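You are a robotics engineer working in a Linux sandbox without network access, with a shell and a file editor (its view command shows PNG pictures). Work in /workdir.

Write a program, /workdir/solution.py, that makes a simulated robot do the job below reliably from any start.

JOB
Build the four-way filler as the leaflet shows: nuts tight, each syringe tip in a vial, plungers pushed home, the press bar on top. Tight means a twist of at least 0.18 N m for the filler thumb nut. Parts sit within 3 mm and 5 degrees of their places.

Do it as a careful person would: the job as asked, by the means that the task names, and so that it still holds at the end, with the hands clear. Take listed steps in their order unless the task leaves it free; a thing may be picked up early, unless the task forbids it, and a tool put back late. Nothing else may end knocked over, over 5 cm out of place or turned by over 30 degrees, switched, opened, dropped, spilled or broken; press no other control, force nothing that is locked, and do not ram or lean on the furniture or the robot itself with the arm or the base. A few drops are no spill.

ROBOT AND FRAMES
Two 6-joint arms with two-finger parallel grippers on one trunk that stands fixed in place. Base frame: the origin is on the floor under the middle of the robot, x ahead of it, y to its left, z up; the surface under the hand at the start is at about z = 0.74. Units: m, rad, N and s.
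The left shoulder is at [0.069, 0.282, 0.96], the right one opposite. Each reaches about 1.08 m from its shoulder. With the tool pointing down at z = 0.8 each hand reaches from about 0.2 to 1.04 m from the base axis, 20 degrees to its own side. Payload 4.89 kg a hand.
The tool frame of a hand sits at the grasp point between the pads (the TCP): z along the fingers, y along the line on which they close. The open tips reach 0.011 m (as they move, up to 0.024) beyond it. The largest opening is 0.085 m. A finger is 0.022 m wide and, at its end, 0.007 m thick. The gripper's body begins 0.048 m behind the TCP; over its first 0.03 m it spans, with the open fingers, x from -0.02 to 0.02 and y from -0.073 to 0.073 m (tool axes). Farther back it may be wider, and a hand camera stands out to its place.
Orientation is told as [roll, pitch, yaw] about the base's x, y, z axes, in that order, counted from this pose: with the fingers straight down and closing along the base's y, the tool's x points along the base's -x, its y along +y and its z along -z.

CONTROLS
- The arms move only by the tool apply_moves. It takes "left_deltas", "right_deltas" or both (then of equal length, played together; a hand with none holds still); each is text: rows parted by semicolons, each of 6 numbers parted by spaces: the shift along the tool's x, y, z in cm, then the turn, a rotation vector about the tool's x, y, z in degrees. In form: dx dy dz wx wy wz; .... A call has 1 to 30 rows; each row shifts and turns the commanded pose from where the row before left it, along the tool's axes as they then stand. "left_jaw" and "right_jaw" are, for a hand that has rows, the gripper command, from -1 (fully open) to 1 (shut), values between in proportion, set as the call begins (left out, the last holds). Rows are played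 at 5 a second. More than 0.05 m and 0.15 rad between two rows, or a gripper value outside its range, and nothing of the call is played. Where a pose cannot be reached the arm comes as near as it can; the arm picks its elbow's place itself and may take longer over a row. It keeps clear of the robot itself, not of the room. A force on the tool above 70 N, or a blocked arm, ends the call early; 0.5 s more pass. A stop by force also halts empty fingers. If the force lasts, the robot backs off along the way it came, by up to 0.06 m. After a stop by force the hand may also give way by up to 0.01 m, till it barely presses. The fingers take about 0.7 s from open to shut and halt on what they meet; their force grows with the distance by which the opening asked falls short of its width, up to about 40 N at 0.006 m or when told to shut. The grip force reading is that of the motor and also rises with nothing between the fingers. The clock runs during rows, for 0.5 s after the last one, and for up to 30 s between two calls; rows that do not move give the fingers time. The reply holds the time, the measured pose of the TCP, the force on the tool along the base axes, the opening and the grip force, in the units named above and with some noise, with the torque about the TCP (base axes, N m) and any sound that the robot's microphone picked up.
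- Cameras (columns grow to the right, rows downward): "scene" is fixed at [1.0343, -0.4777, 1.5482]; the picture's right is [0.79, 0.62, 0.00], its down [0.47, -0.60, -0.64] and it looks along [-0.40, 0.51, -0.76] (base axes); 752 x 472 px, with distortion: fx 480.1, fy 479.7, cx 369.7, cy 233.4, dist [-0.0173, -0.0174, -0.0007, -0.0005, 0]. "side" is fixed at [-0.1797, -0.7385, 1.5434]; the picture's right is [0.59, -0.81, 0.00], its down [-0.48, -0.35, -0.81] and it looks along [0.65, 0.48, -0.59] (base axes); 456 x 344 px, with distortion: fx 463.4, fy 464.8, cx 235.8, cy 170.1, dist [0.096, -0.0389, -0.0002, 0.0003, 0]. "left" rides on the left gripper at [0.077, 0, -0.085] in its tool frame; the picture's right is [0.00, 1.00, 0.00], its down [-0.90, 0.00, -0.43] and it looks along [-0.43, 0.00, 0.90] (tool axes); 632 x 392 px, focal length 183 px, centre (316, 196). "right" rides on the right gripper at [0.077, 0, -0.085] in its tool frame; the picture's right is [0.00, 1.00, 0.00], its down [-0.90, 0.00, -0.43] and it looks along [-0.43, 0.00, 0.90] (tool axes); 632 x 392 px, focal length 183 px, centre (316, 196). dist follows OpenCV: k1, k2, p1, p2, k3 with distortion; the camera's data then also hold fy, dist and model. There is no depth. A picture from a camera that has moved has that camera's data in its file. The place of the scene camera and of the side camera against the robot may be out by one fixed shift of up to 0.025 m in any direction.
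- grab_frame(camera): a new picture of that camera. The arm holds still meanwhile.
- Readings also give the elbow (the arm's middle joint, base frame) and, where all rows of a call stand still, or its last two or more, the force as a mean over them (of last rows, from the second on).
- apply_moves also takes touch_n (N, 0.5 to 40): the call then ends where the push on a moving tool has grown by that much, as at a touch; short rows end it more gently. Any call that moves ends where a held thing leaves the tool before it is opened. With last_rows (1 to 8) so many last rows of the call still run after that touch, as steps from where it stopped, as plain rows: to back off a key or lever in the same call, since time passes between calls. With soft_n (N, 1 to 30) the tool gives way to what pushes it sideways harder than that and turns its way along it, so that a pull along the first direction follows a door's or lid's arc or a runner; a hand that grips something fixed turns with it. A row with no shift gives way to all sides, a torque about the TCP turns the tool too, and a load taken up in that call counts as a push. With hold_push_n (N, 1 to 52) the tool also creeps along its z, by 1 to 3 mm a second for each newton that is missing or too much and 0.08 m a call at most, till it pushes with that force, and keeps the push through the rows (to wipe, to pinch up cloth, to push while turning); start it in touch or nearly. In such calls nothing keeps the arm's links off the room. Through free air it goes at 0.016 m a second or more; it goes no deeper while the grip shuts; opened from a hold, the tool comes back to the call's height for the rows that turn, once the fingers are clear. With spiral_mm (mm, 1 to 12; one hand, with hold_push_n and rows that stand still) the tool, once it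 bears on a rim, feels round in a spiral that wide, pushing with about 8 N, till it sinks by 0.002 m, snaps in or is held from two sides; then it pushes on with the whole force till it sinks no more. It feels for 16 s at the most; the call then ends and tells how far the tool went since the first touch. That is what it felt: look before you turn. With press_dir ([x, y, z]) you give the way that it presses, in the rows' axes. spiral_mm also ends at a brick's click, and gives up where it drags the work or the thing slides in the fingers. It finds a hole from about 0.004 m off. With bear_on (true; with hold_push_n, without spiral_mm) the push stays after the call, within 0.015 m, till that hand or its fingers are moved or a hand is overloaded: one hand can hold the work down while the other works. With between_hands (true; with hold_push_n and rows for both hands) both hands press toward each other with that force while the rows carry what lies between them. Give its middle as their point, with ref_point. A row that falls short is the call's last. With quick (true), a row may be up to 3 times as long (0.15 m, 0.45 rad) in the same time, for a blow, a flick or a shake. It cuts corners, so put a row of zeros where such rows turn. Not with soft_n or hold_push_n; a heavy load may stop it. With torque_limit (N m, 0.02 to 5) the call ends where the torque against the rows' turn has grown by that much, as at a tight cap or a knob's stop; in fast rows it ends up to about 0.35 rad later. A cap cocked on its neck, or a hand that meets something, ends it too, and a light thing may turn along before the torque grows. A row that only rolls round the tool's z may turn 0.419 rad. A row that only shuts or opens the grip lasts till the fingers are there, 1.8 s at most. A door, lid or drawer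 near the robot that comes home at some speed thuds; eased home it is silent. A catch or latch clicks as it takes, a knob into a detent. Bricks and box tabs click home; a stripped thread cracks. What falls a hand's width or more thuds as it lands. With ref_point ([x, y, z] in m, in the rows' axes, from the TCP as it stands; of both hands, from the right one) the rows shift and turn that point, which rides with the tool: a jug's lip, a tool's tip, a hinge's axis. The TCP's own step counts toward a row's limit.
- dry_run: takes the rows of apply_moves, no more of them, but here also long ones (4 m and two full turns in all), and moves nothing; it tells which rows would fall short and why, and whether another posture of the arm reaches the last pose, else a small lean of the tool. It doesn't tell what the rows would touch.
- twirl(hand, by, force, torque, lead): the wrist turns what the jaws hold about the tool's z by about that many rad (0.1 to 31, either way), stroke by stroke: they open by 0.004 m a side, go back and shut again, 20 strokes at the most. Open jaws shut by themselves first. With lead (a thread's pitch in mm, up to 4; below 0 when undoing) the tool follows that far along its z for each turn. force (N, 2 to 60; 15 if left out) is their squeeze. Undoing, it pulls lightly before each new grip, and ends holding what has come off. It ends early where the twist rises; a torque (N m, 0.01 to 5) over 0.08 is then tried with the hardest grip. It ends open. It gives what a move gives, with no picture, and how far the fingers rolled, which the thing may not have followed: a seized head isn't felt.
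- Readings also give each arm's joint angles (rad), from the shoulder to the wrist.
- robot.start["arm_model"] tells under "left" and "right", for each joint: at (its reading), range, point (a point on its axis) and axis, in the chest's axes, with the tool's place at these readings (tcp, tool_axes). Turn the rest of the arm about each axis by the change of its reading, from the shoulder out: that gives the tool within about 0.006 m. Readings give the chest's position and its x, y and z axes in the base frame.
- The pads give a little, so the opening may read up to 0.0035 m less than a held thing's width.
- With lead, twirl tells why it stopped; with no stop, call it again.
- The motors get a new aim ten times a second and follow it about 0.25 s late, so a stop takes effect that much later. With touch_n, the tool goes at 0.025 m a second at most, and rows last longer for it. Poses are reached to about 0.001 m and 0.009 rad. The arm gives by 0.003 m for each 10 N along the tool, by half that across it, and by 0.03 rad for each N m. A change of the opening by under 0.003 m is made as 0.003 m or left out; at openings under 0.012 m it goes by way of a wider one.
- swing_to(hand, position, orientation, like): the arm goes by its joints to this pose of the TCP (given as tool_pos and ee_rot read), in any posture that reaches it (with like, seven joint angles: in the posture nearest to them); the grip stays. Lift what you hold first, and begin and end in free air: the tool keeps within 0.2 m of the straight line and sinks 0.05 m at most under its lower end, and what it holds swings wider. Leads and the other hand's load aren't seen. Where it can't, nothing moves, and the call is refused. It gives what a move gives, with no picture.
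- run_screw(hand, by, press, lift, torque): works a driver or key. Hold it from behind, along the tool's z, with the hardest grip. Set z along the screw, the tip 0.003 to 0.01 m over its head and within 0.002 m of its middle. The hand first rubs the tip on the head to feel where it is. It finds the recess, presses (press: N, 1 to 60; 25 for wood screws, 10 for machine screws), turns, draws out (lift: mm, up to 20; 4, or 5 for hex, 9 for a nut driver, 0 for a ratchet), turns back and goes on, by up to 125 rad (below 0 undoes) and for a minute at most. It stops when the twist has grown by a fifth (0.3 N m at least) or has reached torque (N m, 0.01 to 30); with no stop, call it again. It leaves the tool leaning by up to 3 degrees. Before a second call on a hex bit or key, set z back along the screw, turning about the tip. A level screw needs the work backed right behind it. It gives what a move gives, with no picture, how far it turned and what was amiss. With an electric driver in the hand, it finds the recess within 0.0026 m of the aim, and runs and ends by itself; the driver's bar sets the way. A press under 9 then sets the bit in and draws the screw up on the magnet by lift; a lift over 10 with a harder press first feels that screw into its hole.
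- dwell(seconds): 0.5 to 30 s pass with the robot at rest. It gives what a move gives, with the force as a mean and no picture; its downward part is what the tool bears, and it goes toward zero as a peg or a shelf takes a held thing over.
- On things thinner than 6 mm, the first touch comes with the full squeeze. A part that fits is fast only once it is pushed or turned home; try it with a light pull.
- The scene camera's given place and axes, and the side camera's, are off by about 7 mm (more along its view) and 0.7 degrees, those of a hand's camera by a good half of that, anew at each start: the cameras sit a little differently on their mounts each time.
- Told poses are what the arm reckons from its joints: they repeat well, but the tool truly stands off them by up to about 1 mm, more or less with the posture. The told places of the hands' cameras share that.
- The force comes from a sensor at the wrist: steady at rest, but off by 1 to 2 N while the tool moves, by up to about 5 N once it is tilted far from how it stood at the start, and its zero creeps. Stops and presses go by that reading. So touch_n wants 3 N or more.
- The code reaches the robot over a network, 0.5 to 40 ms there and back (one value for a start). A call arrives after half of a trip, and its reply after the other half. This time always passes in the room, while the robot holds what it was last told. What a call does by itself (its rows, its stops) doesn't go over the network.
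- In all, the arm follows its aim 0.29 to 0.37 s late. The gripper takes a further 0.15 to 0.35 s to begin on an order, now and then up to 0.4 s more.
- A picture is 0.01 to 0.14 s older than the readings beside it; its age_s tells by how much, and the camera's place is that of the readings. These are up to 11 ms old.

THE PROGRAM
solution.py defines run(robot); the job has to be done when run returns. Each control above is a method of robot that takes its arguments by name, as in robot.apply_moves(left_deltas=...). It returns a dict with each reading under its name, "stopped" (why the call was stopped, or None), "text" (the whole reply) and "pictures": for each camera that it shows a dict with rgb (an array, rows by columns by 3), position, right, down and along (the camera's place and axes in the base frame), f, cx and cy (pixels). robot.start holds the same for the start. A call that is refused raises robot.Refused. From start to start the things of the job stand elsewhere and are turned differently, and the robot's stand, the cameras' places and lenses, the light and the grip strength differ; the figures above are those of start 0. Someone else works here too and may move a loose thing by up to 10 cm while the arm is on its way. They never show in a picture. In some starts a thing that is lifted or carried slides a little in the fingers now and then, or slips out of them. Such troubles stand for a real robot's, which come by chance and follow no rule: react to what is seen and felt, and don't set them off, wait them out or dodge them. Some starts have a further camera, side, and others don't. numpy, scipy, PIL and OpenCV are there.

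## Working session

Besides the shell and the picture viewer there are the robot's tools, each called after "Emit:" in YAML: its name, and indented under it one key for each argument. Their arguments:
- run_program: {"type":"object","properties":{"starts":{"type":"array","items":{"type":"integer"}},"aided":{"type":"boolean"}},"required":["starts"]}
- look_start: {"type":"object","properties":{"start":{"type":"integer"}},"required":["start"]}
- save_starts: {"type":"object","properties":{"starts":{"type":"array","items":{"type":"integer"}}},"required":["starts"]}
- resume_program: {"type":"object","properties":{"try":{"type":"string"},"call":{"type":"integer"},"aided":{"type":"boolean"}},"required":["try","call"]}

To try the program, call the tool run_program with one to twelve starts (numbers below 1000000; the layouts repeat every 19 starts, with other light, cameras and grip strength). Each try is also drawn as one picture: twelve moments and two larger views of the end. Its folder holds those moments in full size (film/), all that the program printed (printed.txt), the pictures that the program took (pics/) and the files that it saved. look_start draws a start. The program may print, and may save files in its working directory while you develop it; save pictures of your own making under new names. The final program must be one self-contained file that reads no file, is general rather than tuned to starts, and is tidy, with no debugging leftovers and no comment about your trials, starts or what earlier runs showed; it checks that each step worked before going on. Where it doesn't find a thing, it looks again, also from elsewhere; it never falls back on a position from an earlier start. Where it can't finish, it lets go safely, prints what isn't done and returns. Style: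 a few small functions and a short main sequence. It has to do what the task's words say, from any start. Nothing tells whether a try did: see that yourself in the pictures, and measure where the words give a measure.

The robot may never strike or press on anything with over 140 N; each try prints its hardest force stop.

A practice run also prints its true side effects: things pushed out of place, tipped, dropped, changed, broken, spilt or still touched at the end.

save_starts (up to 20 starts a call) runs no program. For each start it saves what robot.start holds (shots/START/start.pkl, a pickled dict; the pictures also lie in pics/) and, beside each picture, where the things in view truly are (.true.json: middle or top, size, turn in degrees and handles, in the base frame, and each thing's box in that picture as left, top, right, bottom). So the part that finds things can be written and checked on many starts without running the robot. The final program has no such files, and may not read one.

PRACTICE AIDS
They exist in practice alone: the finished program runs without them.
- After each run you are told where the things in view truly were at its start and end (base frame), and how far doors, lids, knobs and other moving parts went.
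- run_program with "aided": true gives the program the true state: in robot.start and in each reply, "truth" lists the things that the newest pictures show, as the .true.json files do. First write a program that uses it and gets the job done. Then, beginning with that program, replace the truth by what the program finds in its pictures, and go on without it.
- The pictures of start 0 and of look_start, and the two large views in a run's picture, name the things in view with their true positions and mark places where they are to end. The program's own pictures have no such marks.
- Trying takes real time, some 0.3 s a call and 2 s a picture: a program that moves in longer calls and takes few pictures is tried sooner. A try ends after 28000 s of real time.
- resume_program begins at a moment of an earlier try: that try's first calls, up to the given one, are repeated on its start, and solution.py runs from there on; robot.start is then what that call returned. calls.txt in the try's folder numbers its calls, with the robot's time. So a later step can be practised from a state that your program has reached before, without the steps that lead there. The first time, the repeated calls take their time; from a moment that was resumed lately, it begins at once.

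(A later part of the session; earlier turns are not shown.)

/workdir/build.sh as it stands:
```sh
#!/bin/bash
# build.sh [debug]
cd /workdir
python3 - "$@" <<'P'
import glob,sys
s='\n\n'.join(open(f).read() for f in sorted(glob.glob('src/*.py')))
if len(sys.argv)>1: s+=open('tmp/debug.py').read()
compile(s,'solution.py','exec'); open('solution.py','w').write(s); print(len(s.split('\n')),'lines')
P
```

Emit:
run_program:
  starts: [12,14,9]
  aided: true

```text
start 12: the program ran to its end; ended at 2146 s after 722 calls; force stops 0; side effects: none; picture: runs/036_start12/film.png
truly, at the start (base frame, m): filler base middle [0.897, -0.046, 0.751], turned -122.0 degrees; filler upright middle [0.91, -0.318, 0.824], turned -61.0 degrees; filler upright middle [0.941, -0.374, 0.824], turned -61.0 degrees; syringe plate middle [0.818, -0.36, 0.76], turned -90.0 degrees; glass vial middle [0.767, 0.37, 0.773], turned 154.0 degrees; syringe barrel middle [0.968, 0.328, 0.789], turned -68.0 degrees; glass vial middle [0.714, -0.004, 0.773], turned 115.0 degrees; syringe barrel middle [0.986, 0.284, 0.789], turned -68.0 degrees; glass vial middle [0.909, 0.19, 0.773], turned 45.0 degrees; syringe barrel middle [1.004, 0.239, 0.789], turned -68.0 degrees; glass vial middle [0.683, 0.074, 0.773], turned -152.0 degrees; syringe barrel middle [1.022, 0.195, 0.789], turned -68.0 degrees; press bar middle [0.691, -0.35, 0.749], turned -101.0 degrees; filler thumb nut middle [0.765, -0.273, 0.748], turned 5.0 degrees; filler thumb nut middle [0.961, -0.222, 0.748], turned 127.0 degrees; filler plunger middle [0.852, 0.295, 0.791], turned -103.0 degrees
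truly, at the end (base frame, m): filler base middle [0.849, -0.042, 0.751], turned -95.0 degrees; filler upright middle [0.84, -0.147, 0.824], turned -96.0 degrees; filler upright middle [0.858, 0.062, 0.824], turned -96.0 degrees; syringe plate middle [0.848, -0.043, 0.885], turned -95.0 degrees; glass vial middle [0.855, 0.018, 0.779], turned -132.0 degrees; syringe barrel middle [0.854, 0.017, 0.848], turned -93.0 degrees; syringe barrel middle [0.85, -0.023, 0.848], turned -94.0 degrees; glass vial middle [0.851, -0.022, 0.779], turned -153.0 degrees; syringe barrel middle [0.846, -0.063, 0.848], turned -95.0 degrees; syringe barrel middle [0.844, -0.102, 0.848], turned -95.0 degrees; press bar middle [0.848, -0.043, 0.909], turned -95.0 degrees; filler thumb nut middle [0.858, 0.062, 0.897], turned 48.0 degrees; filler thumb nut middle [0.84, -0.147, 0.897], turned -71.0 degrees; filler plunger middle [0.854, 0.017, 0.86], turned 175.0 degrees; filler plunger middle [0.85, -0.023, 0.86], turned -95.0 degrees; filler plunger middle [0.846, -0.063, 0.86], turned 144.0 degrees
Setback: the upright was dropped by the harness
Setback: the plunger was dropped by the harness

start 14: the program ran to its end; ended at 2222 s after 768 calls; force stops 0; side effects: none; picture: runs/036_start14/film.png
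truly, at the start (base frame, m): filler base middle [0.701, -0.189, 0.751], turned -93.0 degrees; filler upright middle [0.772, -0.414, 0.824], turned -74.0 degrees; filler upright middle [0.789, -0.476, 0.824], turned -74.0 degrees; syringe plate middle [0.654, -0.517, 0.76], turned -102.0 degrees; glass vial middle [0.674, 0.297, 0.773], turned 3.0 degrees; syringe barrel middle [0.799, 0.257, 0.789], turned -91.0 degrees; glass vial middle [0.787, -0.031, 0.773], turned -61.0 degrees; syringe barrel middle [0.798, 0.209, 0.789], turned -91.0 degrees; glass vial middle [0.499, 0.0, 0.773], turned 25.0 degrees; syringe barrel middle [0.797, 0.161, 0.789], turned -91.0 degrees; glass vial middle [0.505, -0.061, 0.773], turned 42.0 degrees; syringe barrel middle [0.796, 0.113, 0.789], turned -91.0 degrees; press bar middle [0.527, -0.524, 0.749], turned 82.0 degrees; filler thumb nut middle [0.559, -0.007, 0.748], turned -127.0 degrees; filler thumb nut middle [0.818, -0.225, 0.748], turned -24.0 degrees; filler plunger middle [0.664, 0.172, 0.791], turned -97.0 degrees
truly, at the end (base frame, m): filler base middle [0.701, -0.189, 0.751], turned -93.0 degrees; filler upright middle [0.696, -0.294, 0.824], turned 87.0 degrees; filler upright middle [0.705, -0.083, 0.824], turned -93.0 degrees; syringe plate middle [0.7, -0.189, 0.885], turned -92.0 degrees; glass vial middle [0.703, -0.129, 0.779], turned -171.0 degrees; syringe barrel middle [0.703, -0.128, 0.848], turned -93.0 degrees; glass vial middle [0.698, -0.249, 0.779], turned 117.0 degrees; syringe barrel middle [0.701, -0.168, 0.848], turned -92.0 degrees; glass vial middle [0.702, -0.169, 0.779], turned 67.0 degrees; syringe barrel middle [0.7, -0.209, 0.848], turned -92.0 degrees; glass vial middle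 [0.7, -0.208, 0.779], turned -66.0 degrees; syringe barrel middle [0.699, -0.249, 0.848], turned -92.0 degrees; press bar middle [0.7, -0.188, 0.909], turned 88.0 degrees; filler thumb nut middle [0.705, -0.083, 0.897], turned -47.0 degrees; filler thumb nut middle [0.696, -0.294, 0.897], turned -77.0 degrees; filler plunger middle [0.703, -0.128, 0.86], turned 127.0 degrees
Setback: the upright slipped out of the fingers
Setback: the upright did not stay in its seat
Setback: the upright was dropped by the harness
Setback: the plunger was dropped by the harness

start 9: the program ran to its end; ended at 1691 s after 545 calls; force stops 0; side effects: none; picture: runs/036_start9/film.png
truly, at the start (base frame, m): filler base middle [0.689, -0.025, 0.751], turned -67.0 degrees; filler upright middle [0.756, -0.273, 0.824], turned -117.0 degrees; filler upright middle [0.727, -0.33, 0.824], turned -117.0 degrees; syringe plate middle [0.62, -0.318, 0.76], turned -92.0 degrees; glass vial middle [0.543, 0.105, 0.773], turned 63.0 degrees; syringe barrel middle [0.752, 0.393, 0.789], turned -101.0 degrees; glass vial middle [0.565, 0.438, 0.773], turned 15.0 degrees; syringe barrel middle [0.743, 0.346, 0.789], turned -101.0 degrees; glass vial middle [0.874, 0.287, 0.773], turned -75.0 degrees; syringe barrel middle [0.734, 0.298, 0.789], turned -101.0 degrees; glass vial middle [0.534, 0.045, 0.773], turned -80.0 degrees; syringe barrel middle [0.725, 0.251, 0.789], turned -101.0 degrees; press bar middle [0.465, -0.282, 0.749], turned 101.0 degrees; filler thumb nut middle [0.54, -0.168, 0.748], turned 90.0 degrees; filler thumb nut middle [0.536, -0.34, 0.755], turned 15.0 degrees; filler plunger middle [0.647, 0.372, 0.791], turned -85.0 degrees
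truly, at the end (base frame, m): filler base middle [0.689, -0.025, 0.751], turned -67.0 degrees; filler upright middle [0.731, -0.121, 0.824], turned -67.0 degrees; filler upright middle [0.647, 0.071, 0.824], turned 113.0 degrees; syringe plate middle [0.688, -0.025, 0.885], turned 114.0 degrees; glass vial middle [0.697, -0.043, 0.779], turned 136.0 degrees; syringe barrel middle [0.664, 0.03, 0.848], turned -66.0 degrees; glass vial middle [0.665, 0.03, 0.779], turned 14.0 degrees; syringe barrel middle [0.681, -0.007, 0.848], turned 116.0 degrees; glass vial middle [0.681, -0.006, 0.779], turned -51.0 degrees; syringe barrel middle [0.697, -0.044, 0.848], turned 115.0 degrees; glass vial middle [0.713, -0.08, 0.779], turned 122.0 degrees; syringe barrel middle [0.713, -0.08, 0.848], turned 113.0 degrees; press bar middle [0.688, -0.025, 0.909], turned 113.0 degrees; filler thumb nut middle [0.731, -0.121, 0.897], turned 40.0 degrees; filler thumb nut middle [0.648, 0.071, 0.897], turned -123.0 degrees; filler plunger middle [0.664, 0.03, 0.86], turned -165.0 degrees
Setback: the upright was dropped by the harness
Setback: the plunger was dropped by the harness
```

```bash
cd /workdir; ls runs/036_start12; grep -l "plan_drag" runs/03[0-6]_*/log.txt | while read f; do echo $f; grep "plan_drag" $f | cut -c1-170; done
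```

```text
calls.txt
dbg.pkl
film
film.png
log.txt
pics
printed.txt
solution.py
runs/031_start1/log.txt
  65   155 plan_drag left w18 tilt 0/0 seated False short 0 from[859.  -96.8 740. ] lean 0 to[844.3 -89.5 740. ]
runs/031_start6/log.txt
  65   154 plan_drag left w18 tilt 15/15 seated False short 0 from[830.3  -1.8 740. ] lean 0 to[810.  20. 740.]
runs/031_start8/log.txt
  65   160 plan_drag left w18 tilt 15/15 seated False short 0 from[911.7 -32.5 740. ] lean 0 to[883.5 -55.5 740. ]
  84   234 plan_drag right w18 tilt 0/0 seated False short 0 from[886.  -53.5 740. ] lean 0 to[867.9 -40.  740. ]
runs/034_start39/log.txt
  65   159 plan_drag left w18 tilt 0/0 seated False short 0 from[859.3 -96.8 740. ] lean 0 to[844.6 -89.5 740. ]
runs/034_start43/log.txt
  65   156 plan_drag right w18 tilt 15/15 seated False short 0 from[818.1 -82.2 740. ] lean 0 to[785.4 -72.3 740. ]
runs/034_start44/log.txt
  65   154 plan_drag left w18 tilt 15/15 seated False short 0 from[831.2  -1.7 740. ] lean 0 to[810.8  20.1 740. ]
runs/034_start46/log.txt
  65   173 plan_drag left w18 tilt 15/15 seated False short 0 from[912.  -31.5 740. ] lean 0 to[883.7 -54.6 740. ]
  84   249 plan_drag right w18 tilt 0/0 seated False short 0 from[887.1 -54.7 740. ] lean 0 to[869.  -41.3 740. ]
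runs/034_start50/log.txt
  65   156 plan_drag left w18 tilt 15/15 seated False short 0 from[897.9 -46.5 740. ] lean 0 to[850.9 -53.8 740. ]
  84   224 plan_drag left w18 tilt 0/0 seated False short 0 from[856.  -54.4 740. ] lean 0 to[848.5 -48.3 740. ]
runs/035_start1/log.txt
  65   155 plan_drag left w18 tilt 15/15 seated False short 0 from[859.  -96.8 740. ] lean 0 to[844.3 -89.5 740. ]
runs/035_start12/log.txt
  65   161 plan_drag left w18 tilt 15/15 seated False short 0 from[897.6 -46.7 740. ] lean 0 to[850.6 -54.2 740. ]
  84   230 plan_drag left w18 tilt 0/0 seated False short 0 from[854.  -54.2 740. ] lean 0 to[850.  -39.5 740. ]
runs/035_start6/log.txt
  65   158 plan_drag left w18 tilt 15/15 seated False short 0 from[830.2  -1.6 740. ] lean 0 to[809.9  20.2 740. ]
runs/036_start12/log.txt
  65   157 plan_drag left w18 tilt 15/15 seated False short 0 from[897.5 -46.8 740. ] lean 0 to[850.5 -54.1 740. ]
  84   222 plan_drag left w18 tilt 0/0 seated False short 0 from[853.5 -54.5 740. ] lean 0 to[849.6 -39.9 740. ]
```

View /workdir/runs/036_start12/film.png

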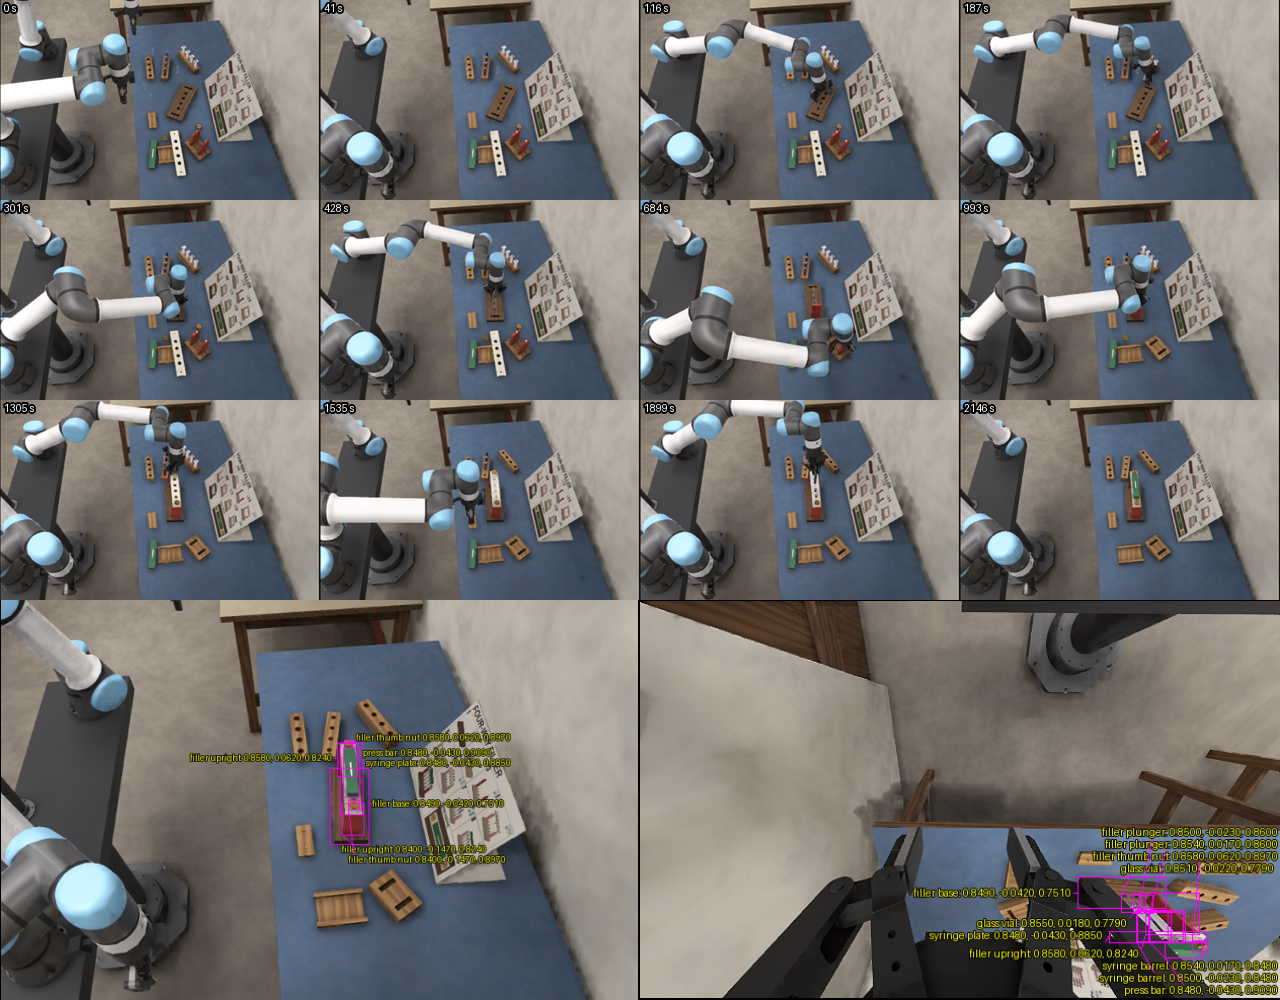

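```bash
cd /workdir && ./build.sh && cmp solution.py tmp/solution_036.py && cp -r src tmp/src_036 && tail -25 solution.py
```

```text
1457 lines
    elif hand:
        check(bench, hand, bench.part)
    bench.part.done, bench.part = True, None
    bench.forget_bumps()


def run(robot):
    bench = Bench(robot)
    setbacks = 0
    while bench.vacant() and setbacks < 10:
        try:
            bench.survey()
            for kind, seat in bench.vacant():
                drag_base(bench)
                mount(bench, kind, seat)
                setbacks = 0
        except Setback as setback:
            print("Setback:", setback)
            setbacks += 1
            let_go(bench)
    for hand in bench.hands:
        with suppress(Setback):
            bench.go(hand, hand.home)
    if bench.vacant():
        print("Not mounted:", ", ".join(kind.name for kind, _ in bench.vacant()))
```

Emit:
run_program:
  starts: [57,58,59,60,61,62,63,64,65,66]

```text
start 57: the program ran to its end; ended at 1695 s after 508 calls; force stops 0; side effects: none; picture: runs/037_start57/film.png
truly, at the start (base frame, m): filler base middle [0.732, -0.034, 0.751], turned -92.0 degrees; filler upright middle [0.821, -0.266, 0.824], turned -102.0 degrees; filler upright middle [0.808, -0.328, 0.824], turned -102.0 degrees; syringe plate middle [0.603, -0.317, 0.76], turned -117.0 degrees; glass vial middle [0.65, 0.05, 0.773], turned 19.0 degrees; syringe barrel middle [0.764, 0.396, 0.789], turned -93.0 degrees; glass vial middle [0.58, 0.094, 0.773], turned -97.0 degrees; syringe barrel middle [0.762, 0.348, 0.789], turned -93.0 degrees; glass vial middle [0.912, 0.291, 0.773], turned -24.0 degrees; syringe barrel middle [0.759, 0.3, 0.789], turned -93.0 degrees; glass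 vial middle [0.954, 0.222, 0.773], turned 180.0 degrees; syringe barrel middle [0.756, 0.252, 0.789], turned -93.0 degrees; press bar middle [0.502, -0.324, 0.764], turned 42.0 degrees; filler thumb nut middle [0.503, 0.037, 0.748], turned 176.0 degrees; filler thumb nut middle [0.609, -0.016, 0.748], turned 121.0 degrees; filler plunger middle [0.661, 0.317, 0.791], turned -95.0 degrees
truly, at the end (base frame, m): filler base middle [0.732, -0.034, 0.751], turned -91.0 degrees; filler upright middle [0.73, -0.139, 0.824], turned -92.0 degrees; filler upright middle [0.734, 0.071, 0.824], turned -92.0 degrees; syringe plate middle [0.731, -0.033, 0.885], turned 89.0 degrees; glass vial middle [0.73, -0.093, 0.779], turned -81.0 degrees; syringe barrel middle [0.732, 0.027, 0.848], turned -92.0 degrees; glass vial middle [0.732, -0.054, 0.779], turned 96.0 degrees; syringe barrel middle [0.732, -0.013, 0.848], turned -92.0 degrees; glass vial middle [0.733, 0.027, 0.779], turned 110.0 degrees; syringe barrel middle [0.73, -0.052, 0.848], turned -92.0 degrees; glass vial middle [0.732, -0.014, 0.779], turned 149.0 degrees; syringe barrel middle [0.73, -0.092, 0.848], turned -91.0 degrees; press bar middle [0.731, -0.032, 0.909], turned -91.0 degrees; filler thumb nut middle [0.734, 0.071, 0.897], turned 10.0 degrees; filler thumb nut middle [0.73, -0.139, 0.897], turned -86.0 degrees; filler plunger middle [0.732, 0.027, 0.86], turned -142.0 degrees

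start 58: the program ran to its end; ended at 1498 s after 460 calls; force stops 0; side effects: none; picture: runs/037_start58/film.png
truly, at the start (base frame, m): filler base middle [0.859, -0.097, 0.751], turned 92.0 degrees; filler upright middle [0.88, -0.338, 0.824], turned -90.0 degrees; filler upright middle [0.88, -0.402, 0.824], turned -90.0 degrees; syringe plate middle [0.768, -0.41, 0.76], turned -90.0 degrees; glass vial middle [0.917, 0.313, 0.773], turned 113.0 degrees; syringe barrel middle [0.88, 0.262, 0.789], turned -90.0 degrees; glass vial middle [0.949, 0.127, 0.773], turned -73.0 degrees; syringe barrel middle [0.88, 0.214, 0.789], turned -90.0 degrees; glass vial middle [0.649, -0.062, 0.773], turned 86.0 degrees; syringe barrel middle [0.88, 0.166, 0.789], turned -90.0 degrees; glass vial middle [0.879, 0.065, 0.773], turned -67.0 degrees; syringe barrel middle [0.88, 0.118, 0.789], turned -90.0 degrees; press bar middle [0.641, -0.453, 0.749], turned 84.0 degrees; filler thumb nut middle [0.716, 0.018, 0.748], turned -23.0 degrees; filler thumb nut middle [0.657, 0.018, 0.748], turned 52.0 degrees; filler plunger middle [0.78, 0.262, 0.791], turned -90.0 degrees
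truly, at the end (base frame, m): filler base middle [0.846, -0.091, 0.751], turned 100.0 degrees; filler upright middle [0.864, -0.195, 0.824], turned -80.0 degrees; filler upright middle [0.827, 0.012, 0.824], turned -81.0 degrees; syringe plate middle [0.846, -0.092, 0.885], turned -79.0 degrees; glass vial middle [0.835, -0.032, 0.779], turned -13.0 degrees; syringe barrel middle [0.836, -0.034, 0.848], turned 100.0 degrees; glass vial middle [0.842, -0.072, 0.779], turned -139.0 degrees; syringe barrel middle [0.842, -0.072, 0.848], turned -79.0 degrees; glass vial middle [0.849, -0.111, 0.779], turned -77.0 degrees; syringe barrel middle [0.849, -0.111, 0.848], turned -78.0 degrees; glass vial middle [0.856, -0.15, 0.779], turned -43.0 degrees; syringe barrel middle [0.857, -0.151, 0.848], turned -76.0 degrees; press bar middle [0.845, -0.092, 0.909], turned 100.0 degrees; filler thumb nut middle [0.864, -0.195, 0.897], turned -152.0 degrees; filler thumb nut middle [0.827, 0.012, 0.897], turned 55.0 degrees; filler plunger middle [0.836, -0.034, 0.86], turned -157.0 degrees

start 59: the program ran to its end; ended at 1514 s after 461 calls; force stops 0; side effects: none; picture: runs/037_start59/film.png
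truly, at the start (base frame, m): filler base middle [0.733, -0.059, 0.751], turned 84.0 degrees; filler upright middle [0.816, -0.354, 0.824], turned -109.0 degrees; filler upright middle [0.795, -0.415, 0.824], turned -109.0 degrees; syringe plate middle [0.658, -0.422, 0.76], turned -84.0 degrees; glass vial middle [0.634, -0.056, 0.773], turned 143.0 degrees; syringe barrel middle [0.83, 0.285, 0.789], turned -92.0 degrees; glass vial middle [0.726, 0.272, 0.773], turned -52.0 degrees; syringe barrel middle [0.829, 0.237, 0.789], turned -92.0 degrees; glass vial middle [0.731, 0.313, 0.773], turned 6.0 degrees; syringe barrel middle [0.828, 0.189, 0.789], turned -92.0 degrees; glass vial middle [0.51, -0.033, 0.773], turned -28.0 degrees; syringe barrel middle [0.826, 0.141, 0.789], turned -92.0 degrees; press bar middle [0.528, -0.422, 0.755], turned 98.0 degrees; filler thumb nut middle [0.485, -0.249, 0.748], turned 43.0 degrees; filler thumb nut middle [0.716, -0.241, 0.748], turned -103.0 degrees; filler plunger middle [0.64, 0.279, 0.791], turned -88.0 degrees
truly, at the end (base frame, m): filler base middle [0.733, -0.059, 0.751], turned 84.0 degrees; filler upright middle [0.722, -0.164, 0.824], turned -97.0 degrees; filler upright middle [0.745, 0.045, 0.824], turned -97.0 degrees; syringe plate middle [0.733, -0.059, 0.885], turned -96.0 degrees; glass vial middle [0.726, -0.118, 0.779], turned 90.0 degrees; syringe barrel middle [0.739, 0.001, 0.848], turned 84.0 degrees; glass vial middle [0.735, -0.04, 0.779], turned -46.0 degrees; syringe barrel middle [0.736, -0.039, 0.848], turned -95.0 degrees; glass vial middle [0.74, 0.0, 0.779], turned 92.0 degrees; syringe barrel middle [0.73, -0.079, 0.848], turned -96.0 degrees; glass vial middle [0.731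, -0.079, 0.779], turned 106.0 degrees; syringe barrel middle [0.727, -0.119, 0.848], turned -96.0 degrees; press bar middle [0.733, -0.059, 0.909], turned 84.0 degrees; filler thumb nut middle [0.745, 0.045, 0.897], turned 5.0 degrees; filler thumb nut middle [0.722, -0.164, 0.897], turned 111.0 degrees; filler plunger middle [0.739, 0.001, 0.86], turned -102.0 degrees

start 60: the program ran to its end; ended at 1759 s after 545 calls; force stops 0; side effects: none; picture: runs/037_start60/film.png
truly, at the start (base frame, m): filler base middle [0.658, -0.118, 0.751], turned 85.0 degrees; filler upright middle [0.705, -0.39, 0.824], turned -93.0 degrees; filler upright middle [0.702, -0.454, 0.824], turned -93.0 degrees; syringe plate middle [0.594, -0.422, 0.76], turned -100.0 degrees; glass vial middle [0.516, 0.319, 0.773], turned 101.0 degrees; syringe barrel middle [0.706, 0.28, 0.789], turned -84.0 degrees; glass vial middle [0.559, 0.059, 0.773], turned -147.0 degrees; syringe barrel middle [0.711, 0.232, 0.789], turned -84.0 degrees; glass vial middle [0.757, 0.072, 0.773], turned 96.0 degrees; syringe barrel middle [0.716, 0.184, 0.789], turned -84.0 degrees; glass vial middle [0.476, -0.061, 0.773], turned -55.0 degrees; syringe barrel middle [0.722, 0.137, 0.789], turned -84.0 degrees; press bar middle [0.447, -0.433, 0.749], turned -117.0 degrees; filler thumb nut middle [0.538, 0.0, 0.748], turned 73.0 degrees; filler thumb nut middle [0.482, -0.283, 0.748], turned 167.0 degrees; filler plunger middle [0.634, 0.307, 0.791], turned -95.0 degrees
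truly, at the end (base frame, m): filler base middle [0.658, -0.118, 0.751], turned 85.0 degrees; filler upright middle [0.649, -0.223, 0.824], turned -95.0 degrees; filler upright middle [0.667, -0.013, 0.824], turned -96.0 degrees; syringe plate middle [0.657, -0.118, 0.885], turned -95.0 degrees; glass vial middle [0.663, -0.058, 0.779], turned 96.0 degrees; syringe barrel middle [0.663, -0.058, 0.848], turned -95.0 degrees; glass vial middle [0.653, -0.138, 0.78], turned 157.0 degrees; syringe barrel middle [0.66, -0.098, 0.848], turned -94.0 degrees; glass vial middle [0.66, -0.097, 0.779], turned 29.0 degrees; syringe barrel middle [0.657, -0.138, 0.848], turned 86.0 degrees; glass vial middle [0.652, -0.177, 0.779], turned -102.0 degrees; syringe barrel middle [0.653, -0.178, 0.848], turned -95.0 degrees; press bar middle [0.658, -0.118, 0.909], turned 86.0 degrees; filler thumb nut middle [0.667, -0.013, 0.897], turned 137.0 degrees; filler thumb nut middle [0.649, -0.223, 0.897], turned -165.0 degrees; filler plunger middle [0.663, -0.058, 0.86], turned 106.0 degrees

start 61: the program ran to its end; ended at 1553 s after 476 calls; force stops 0; side effects: none; picture: runs/037_start61/film.png
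truly, at the start (base frame, m): filler base middle [0.712, -0.019, 0.751], turned 10.0 degrees; filler upright middle [0.856, -0.328, 0.824], turned -77.0 degrees; filler upright middle [0.87, -0.391, 0.824], turned -77.0 degrees; syringe plate middle [0.693, -0.413, 0.76], turned -85.0 degrees; glass vial middle [0.546, 0.153, 0.773], turned 29.0 degrees; syringe barrel middle [0.821, 0.286, 0.789], turned -94.0 degrees; glass vial middle [0.892, 0.112, 0.773], turned -126.0 degrees; syringe barrel middle [0.817, 0.238, 0.789], turned -94.0 degrees; glass vial middle [0.727, 0.319, 0.773], turned -103.0 degrees; syringe barrel middle [0.814, 0.19, 0.789], turned -94.0 degrees; glass vial middle [0.911, 0.002, 0.773], turned 174.0 degrees; syringe barrel middle [0.81, 0.142, 0.789], turned -94.0 degrees; press bar middle [0.558, -0.448, 0.758], turned -112.0 degrees; filler thumb nut middle [0.559, -0.16, 0.748], turned -34.0 degrees; filler thumb nut middle [0.9, -0.133, 0.748], turned 54.0 degrees; filler plunger middle [0.695, 0.246, 0.791], turned -80.0 degrees
truly, at the end (base frame, m): filler base middle [0.713, -0.019, 0.751], turned 10.0 degrees; filler upright middle [0.609, -0.038, 0.824], turned 9.0 degrees; filler upright middle [0.816, 0.0, 0.824], turned 9.0 degrees; syringe plate middle [0.713, -0.019, 0.885], turned -169.0 degrees; glass vial middle [0.654, -0.03, 0.779], turned -102.0 degrees; syringe barrel middle [0.772, -0.008, 0.848], turned -170.0 degrees; glass vial middle [0.732, -0.016, 0.779], turned 31.0 degrees; syringe barrel middle [0.733, -0.015, 0.848], turned -167.0 degrees; glass vial middle [0.772, -0.008, 0.779], turned 116.0 degrees; syringe barrel middle [0.693, -0.022, 0.848], turned 11.0 degrees; glass vial middle [0.693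, -0.023, 0.779], turned 19.0 degrees; syringe barrel middle [0.653, -0.03, 0.848], turned 12.0 degrees; press bar middle [0.712, -0.018, 0.909], turned 10.0 degrees; filler thumb nut middle [0.609, -0.038, 0.897], turned 172.0 degrees; filler thumb nut middle [0.816, 0.0, 0.897], turned 155.0 degrees; filler plunger middle [0.772, -0.008, 0.86], turned 70.0 degrees

start 62: the program ran to its end; ended at 2089 s after 653 calls; force stops 0; side effects: none; picture: runs/037_start62/film.png
truly, at the start (base frame, m): filler base middle [0.819, -0.082, 0.751], turned -24.0 degrees; filler upright middle [0.932, -0.323, 0.824], turned -83.0 degrees; filler upright middle [0.94, -0.386, 0.824], turned -83.0 degrees; syringe plate middle [0.801, -0.461, 0.76], turned -81.0 degrees; glass vial middle [0.673, 0.097, 0.773], turned 117.0 degrees; syringe barrel middle [0.912, 0.256, 0.789], turned -74.0 degrees; glass vial middle [0.823, 0.263, 0.773], turned 109.0 degrees; syringe barrel middle [0.925, 0.21, 0.789], turned -74.0 degrees; glass vial middle [0.664, 0.043, 0.773], turned 130.0 degrees; syringe barrel middle [0.938, 0.164, 0.789], turned -74.0 degrees; glass vial middle [1.041, 0.121, 0.773], turned -140.0 degrees; syringe barrel middle [0.951, 0.118, 0.789], turned -74.0 degrees; press bar middle [0.677, -0.551, 0.752], turned -106.0 degrees; filler thumb nut middle [0.83, -0.214, 0.748], turned 168.0 degrees; filler thumb nut middle [1.024, -0.394, 0.748], turned -165.0 degrees; filler plunger middle [0.824, 0.205, 0.791], turned -86.0 degrees
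truly, at the end (base frame, m): filler base middle [0.778, -0.074, 0.751], turned -17.0 degrees; filler upright middle [0.878, -0.105, 0.824], turned 162.0 degrees; filler upright middle [0.677, -0.043, 0.824], turned 162.0 degrees; syringe plate middle [0.777, -0.074, 0.885], turned 163.0 degrees; glass vial middle [0.796, -0.08, 0.779], turned 97.0 degrees; syringe barrel middle [0.719, -0.057, 0.848], turned 164.0 degrees; glass vial middle [0.758, -0.068, 0.779], turned 168.0 degrees; syringe barrel middle [0.758, -0.068, 0.848], turned 163.0 degrees; glass vial middle [0.834, -0.091, 0.779], turned 87.0 degrees; syringe barrel middle [0.795, -0.08, 0.848], turned -17.0 degrees; glass vial middle [0.721, -0.056, 0.779], turned -110.0 degrees; syringe barrel middle [0.834, -0.092, 0.848], turned -17.0 degrees; press bar middle [0.777, -0.074, 0.909], turned 163.0 degrees; filler thumb nut middle [0.878, -0.105, 0.897], turned 137.0 degrees; filler thumb nut middle [0.677, -0.043, 0.897], turned -2.0 degrees; filler plunger middle [0.719, -0.057, 0.86], turned -122.0 degrees
Setback: the fingers met something over the nut

start 63: the program ran to its end; ended at 1802 s after 596 calls; force stops 0; side effects: none; picture: runs/037_start63/film.png
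truly, at the start (base frame, m): filler base middle [0.831, -0.002, 0.751], turned -147.0 degrees; filler upright middle [0.899, -0.289, 0.824], turned -92.0 degrees; filler upright middle [0.898, -0.353, 0.824], turned -92.0 degrees; syringe plate middle [0.775, -0.268, 0.76], turned -90.0 degrees; glass vial middle [0.652, 0.083, 0.773], turned 156.0 degrees; syringe barrel middle [0.901, 0.341, 0.789], turned -92.0 degrees; glass vial middle [0.574, 0.047, 0.773], turned -81.0 degrees; syringe barrel middle [0.899, 0.293, 0.789], turned -92.0 degrees; glass vial middle [0.846, 0.313, 0.773], turned 48.0 degrees; syringe barrel middle [0.898, 0.245, 0.789], turned -92.0 degrees; glass vial middle [0.837, 0.427, 0.773], turned 119.0 degrees; syringe barrel middle [0.897, 0.197, 0.789], turned -92.0 degrees; press bar middle [0.625, -0.291, 0.749], turned 103.0 degrees; filler thumb nut middle [0.611, -0.147, 0.748], turned -99.0 degrees; filler thumb nut middle [0.653, 0.023, 0.748], turned 20.0 degrees; filler plunger middle [0.777, 0.299, 0.791], turned -103.0 degrees
truly, at the end (base frame, m): filler base middle [0.77, 0.025, 0.751], turned -138.0 degrees; filler upright middle [0.692, -0.046, 0.824], turned 42.0 degrees; filler upright middle [0.848, 0.096, 0.824], turned 41.0 degrees; syringe plate middle [0.77, 0.026, 0.885], turned -138.0 degrees; glass vial middle [0.726, -0.015, 0.779], turned 9.0 degrees; syringe barrel middle [0.815, 0.066, 0.848], turned 43.0 degrees; glass vial middle [0.756, 0.012, 0.779], turned 63.0 degrees; syringe barrel middle [0.785, 0.04, 0.848], turned 43.0 degrees; glass vial middle [0.785, 0.038, 0.779], turned -101.0 degrees; syringe barrel middle [0.756, 0.012, 0.848], turned 44.0 degrees; glass vial middle [0.815,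 0.065, 0.779], turned 16.0 degrees; syringe barrel middle [0.726, -0.015, 0.848], turned -138.0 degrees; press bar middle [0.77, 0.026, 0.909], turned -137.0 degrees; filler thumb nut middle [0.848, 0.096, 0.897], turned -83.0 degrees; filler thumb nut middle [0.692, -0.046, 0.897], turned -99.0 degrees; filler plunger middle [0.815, 0.066, 0.86], turned 22.0 degrees
Setback: the base is not where it was
Setback: the fingers met something over the nut

start 64: the program ran to its end; ended at 1401 s after 424 calls; force stops 0; side effects: none; picture: runs/037_start64/film.png
truly, at the start (base frame, m): filler base middle [0.764, -0.061, 0.751], turned -86.0 degrees; filler upright middle [0.805, -0.311, 0.824], turned -86.0 degrees; filler upright middle [0.809, -0.375, 0.824], turned -86.0 degrees; syringe plate middle [0.675, -0.361, 0.76], turned -70.0 degrees; glass vial middle [0.895, 0.357, 0.773], turned -166.0 degrees; syringe barrel middle [0.756, 0.337, 0.789], turned -76.0 degrees; glass vial middle [0.603, 0.016, 0.773], turned 72.0 degrees; syringe barrel middle [0.768, 0.29, 0.789], turned -76.0 degrees; glass vial middle [0.775, 0.138, 0.773], turned -50.0 degrees; syringe barrel middle [0.779, 0.244, 0.789], turned -76.0 degrees; glass vial middle [0.617, 0.083, 0.773], turned 14.0 degrees; syringe barrel middle [0.791, 0.197, 0.789], turned -76.0 degrees; press bar middle [0.588, -0.359, 0.765], turned -85.0 degrees; filler thumb nut middle [0.495, -0.178, 0.748], turned 120.0 degrees; filler thumb nut middle [0.849, -0.229, 0.748], turned 127.0 degrees; filler plunger middle [0.683, 0.347, 0.791], turned -91.0 degrees
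truly, at the end (base frame, m): filler base middle [0.764, -0.061, 0.751], turned -86.0 degrees; filler upright middle [0.772, -0.166, 0.824], turned -86.0 degrees; filler upright middle [0.756, 0.043, 0.824], turned -87.0 degrees; syringe plate middle [0.763, -0.06, 0.885], turned -86.0 degrees; glass vial middle [0.76, -0.001, 0.779], turned 80.0 degrees; syringe barrel middle [0.758, 0.0, 0.848], turned -85.0 degrees; glass vial middle [0.769, -0.121, 0.779], turned 114.0 degrees; syringe barrel middle [0.762, -0.041, 0.848], turned -85.0 degrees; glass vial middle [0.765, -0.081, 0.779], turned -17.0 degrees; syringe barrel middle [0.765, -0.081, 0.848], turned -84.0 degrees; glass vial middle [0.763, -0.042, 0.779], turned 175.0 degrees; syringe barrel middle [0.768, -0.12, 0.848], turned -86.0 degrees; press bar middle [0.763, -0.061, 0.909], turned -86.0 degrees; filler thumb nut middle [0.756, 0.043, 0.897], turned 38.0 degrees; filler thumb nut middle [0.772, -0.166, 0.897], turned 119.0 degrees; filler plunger middle [0.758, 0.0, 0.86], turned 176.0 degrees

start 65: the program ran to its end; ended at 1833 s after 563 calls; force stops 0; side effects: none; picture: runs/037_start65/film.png
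truly, at the start (base frame, m): filler base middle [0.912, -0.033, 0.751], turned -90.0 degrees; filler upright middle [0.873, -0.247, 0.824], turned -97.0 degrees; filler upright middle [0.865, -0.31, 0.824], turned -97.0 degrees; syringe plate middle [0.776, -0.349, 0.76], turned -88.0 degrees; glass vial middle [0.625, -0.015, 0.773], turned -3.0 degrees; syringe barrel middle [0.904, 0.348, 0.789], turned -80.0 degrees; glass vial middle [0.6, 0.051, 0.773], turned -48.0 degrees; syringe barrel middle [0.912, 0.301, 0.789], turned -80.0 degrees; glass vial middle [0.703, 0.395, 0.773], turned -58.0 degrees; syringe barrel middle [0.921, 0.254, 0.789], turned -80.0 degrees; glass vial middle [0.788, 0.385, 0.773], turned 154.0 degrees; syringe barrel middle [0.929, 0.206, 0.789], turned -80.0 degrees; press bar middle [0.648, -0.32, 0.755], turned 78.0 degrees; filler thumb nut middle [0.66, -0.004, 0.753], turned 121.0 degrees; filler thumb nut middle [0.61, -0.191, 0.748], turned -174.0 degrees; filler plunger middle [0.772, 0.287, 0.791], turned -83.0 degrees
truly, at the end (base frame, m): filler base middle [0.871, -0.043, 0.751], turned -79.0 degrees; filler upright middle [0.851, 0.059, 0.824], turned -80.0 degrees; filler upright middle [0.89, -0.146, 0.824], turned -80.0 degrees; syringe plate middle [0.871, -0.043, 0.885], turned 101.0 degrees; glass vial middle [0.86, 0.016, 0.779], turned -68.0 degrees; syringe barrel middle [0.883, -0.102, 0.848], turned -79.0 degrees; glass vial middle [0.867, -0.024, 0.779], turned 96.0 degrees; syringe barrel middle [0.874, -0.062, 0.848], turned -79.0 degrees; glass vial middle [0.882, -0.102, 0.779], turned -81.0 degrees; syringe barrel middle [0.868, -0.023, 0.848], turned -79.0 degrees; glass vial middle [0.875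, -0.063, 0.779], turned 33.0 degrees; syringe barrel middle [0.859, 0.016, 0.848], turned -79.0 degrees; press bar middle [0.872, -0.042, 0.909], turned -79.0 degrees; filler thumb nut middle [0.851, 0.059, 0.897], turned -78.0 degrees; filler thumb nut middle [0.89, -0.146, 0.897], turned 16.0 degrees; filler plunger middle [0.883, -0.102, 0.86], turned -60.0 degrees

start 66: the program ran to its end; ended at 1503 s after 451 calls; force stops 0; side effects: none; picture: runs/037_start66/film.png
truly, at the start (base frame, m): filler base middle [0.689, -0.025, 0.751], turned -67.0 degrees; filler upright middle [0.756, -0.273, 0.824], turned -117.0 degrees; filler upright middle [0.727, -0.33, 0.824], turned -117.0 degrees; syringe plate middle [0.62, -0.318, 0.76], turned -92.0 degrees; glass vial middle [0.543, 0.105, 0.773], turned 63.0 degrees; syringe barrel middle [0.752, 0.393, 0.789], turned -101.0 degrees; glass vial middle [0.565, 0.438, 0.773], turned 15.0 degrees; syringe barrel middle [0.743, 0.346, 0.789], turned -101.0 degrees; glass vial middle [0.874, 0.287, 0.773], turned -75.0 degrees; syringe barrel middle [0.734, 0.298, 0.789], turned -101.0 degrees; glass vial middle [0.534, 0.045, 0.773], turned -80.0 degrees; syringe barrel middle [0.725, 0.251, 0.789], turned -101.0 degrees; press bar middle [0.465, -0.282, 0.749], turned 101.0 degrees; filler thumb nut middle [0.54, -0.168, 0.748], turned 90.0 degrees; filler thumb nut middle [0.536, -0.34, 0.755], turned 15.0 degrees; filler plunger middle [0.647, 0.372, 0.791], turned -85.0 degrees
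truly, at the end (base frame, m): filler base middle [0.689, -0.025, 0.751], turned -67.0 degrees; filler upright middle [0.731, -0.121, 0.824], turned -67.0 degrees; filler upright middle [0.647, 0.072, 0.824], turned -67.0 degrees; syringe plate middle [0.689, -0.024, 0.885], turned 114.0 degrees; glass vial middle [0.697, -0.043, 0.779], turned 57.0 degrees; syringe barrel middle [0.664, 0.031, 0.848], turned -67.0 degrees; glass vial middle [0.666, 0.03, 0.779], turned -89.0 degrees; syringe barrel middle [0.681, -0.007, 0.848], turned 114.0 degrees; glass vial middle [0.681, -0.006, 0.779], turned -50.0 degrees; syringe barrel middle [0.698, -0.043, 0.848], turned 112.0 degrees; glass vial middle [0.714, -0.08, 0.779], turned -115.0 degrees; syringe barrel middle [0.713, -0.079, 0.848], turned -65.0 degrees; press bar middle [0.689, -0.024, 0.909], turned 114.0 degrees; filler thumb nut middle [0.731, -0.121, 0.897], turned 40.0 degrees; filler thumb nut middle [0.647, 0.072, 0.897], turned -128.0 degrees; filler plunger middle [0.664, 0.031, 0.86], turned 160.0 degrees
```

```bash
cd /workdir && ls runs/037_start62 runs/037_start62/film; head -5 runs/037_start62/calls.txt | cut -c1-250; grep -n twirl runs/037_start62/calls.txt | cut -c1-300; for i in 57 58 59 60 61 62 63 64 65 66; do echo $i twist $(grep -c "twist" runs/037_start$i/calls.txt) snap $(grep -c "snap" runs/037_start$i/calls.txt) thud $(grep -c thud runs/037_start$i/calls.txt) left $(grep -c "left the tool" runs/037_start$i/calls.txt); done
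```

```text
runs/037_start62:
calls.txt
film
film.png
pics
printed.txt
solution.py

runs/037_start62/film:
00_0s.png
01_42s.png
02_120s.png
03_193s.png
04_279s.png
05_451s.png
06_634s.png
07_1069s.png
08_1289s.png
09_1510s.png
10_1864s.png
11_2089s.png
1 5.2 s apply_moves
2 9.7 s apply_moves
3 9.7 s grab_frame
4 12.8 s apply_moves
5 12.8 s grab_frame
278:278 797.1 s twirl
279:279 860.2 s twirl
280:280 897.6 s twirl
375:375 1223.6 s twirl
376:376 1289.3 s twirl
377:377 1325.5 s twirl
57 twist 0 snap 0 thud 0 left 0
58 twist 0 snap 0 thud 0 left 0
59 twist 0 snap 0 thud 0 left 0
60 twist 0 snap 0 thud 0 left 0
61 twist 0 snap 0 thud 0 left 0
62 twist 0 snap 0 thud 0 left 0
63 twist 0 snap 0 thud 0 left 0
64 twist 0 snap 0 thud 0 left 0
65 twist 0 snap 0 thud 0 left 0
66 twist 0 snap 0 thud 0 left 0
```

```bash
cd /workdir && python3 - <<'E'
import cv2,glob,numpy as np
ims=[]
for i in range(57,67):
    f=sorted(glob.glob(f'runs/037_start{i}/pics/*.png'),key=lambda f:int(f.split('/')[-1].split('_')[0]))[-1]
    im=cv2.imread(f); cv2.putText(im,str(i),(8,28),0,1,(0,255,255),2); ims.append(im[:330,66:566])
ims+= [ims[0]*0]*2
cv2.imwrite('tmp/o.png',np.vstack([np.hstack(ims[k:k+3]) for k in range(0,12,3)]))
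E
```

```text
(no output)
```

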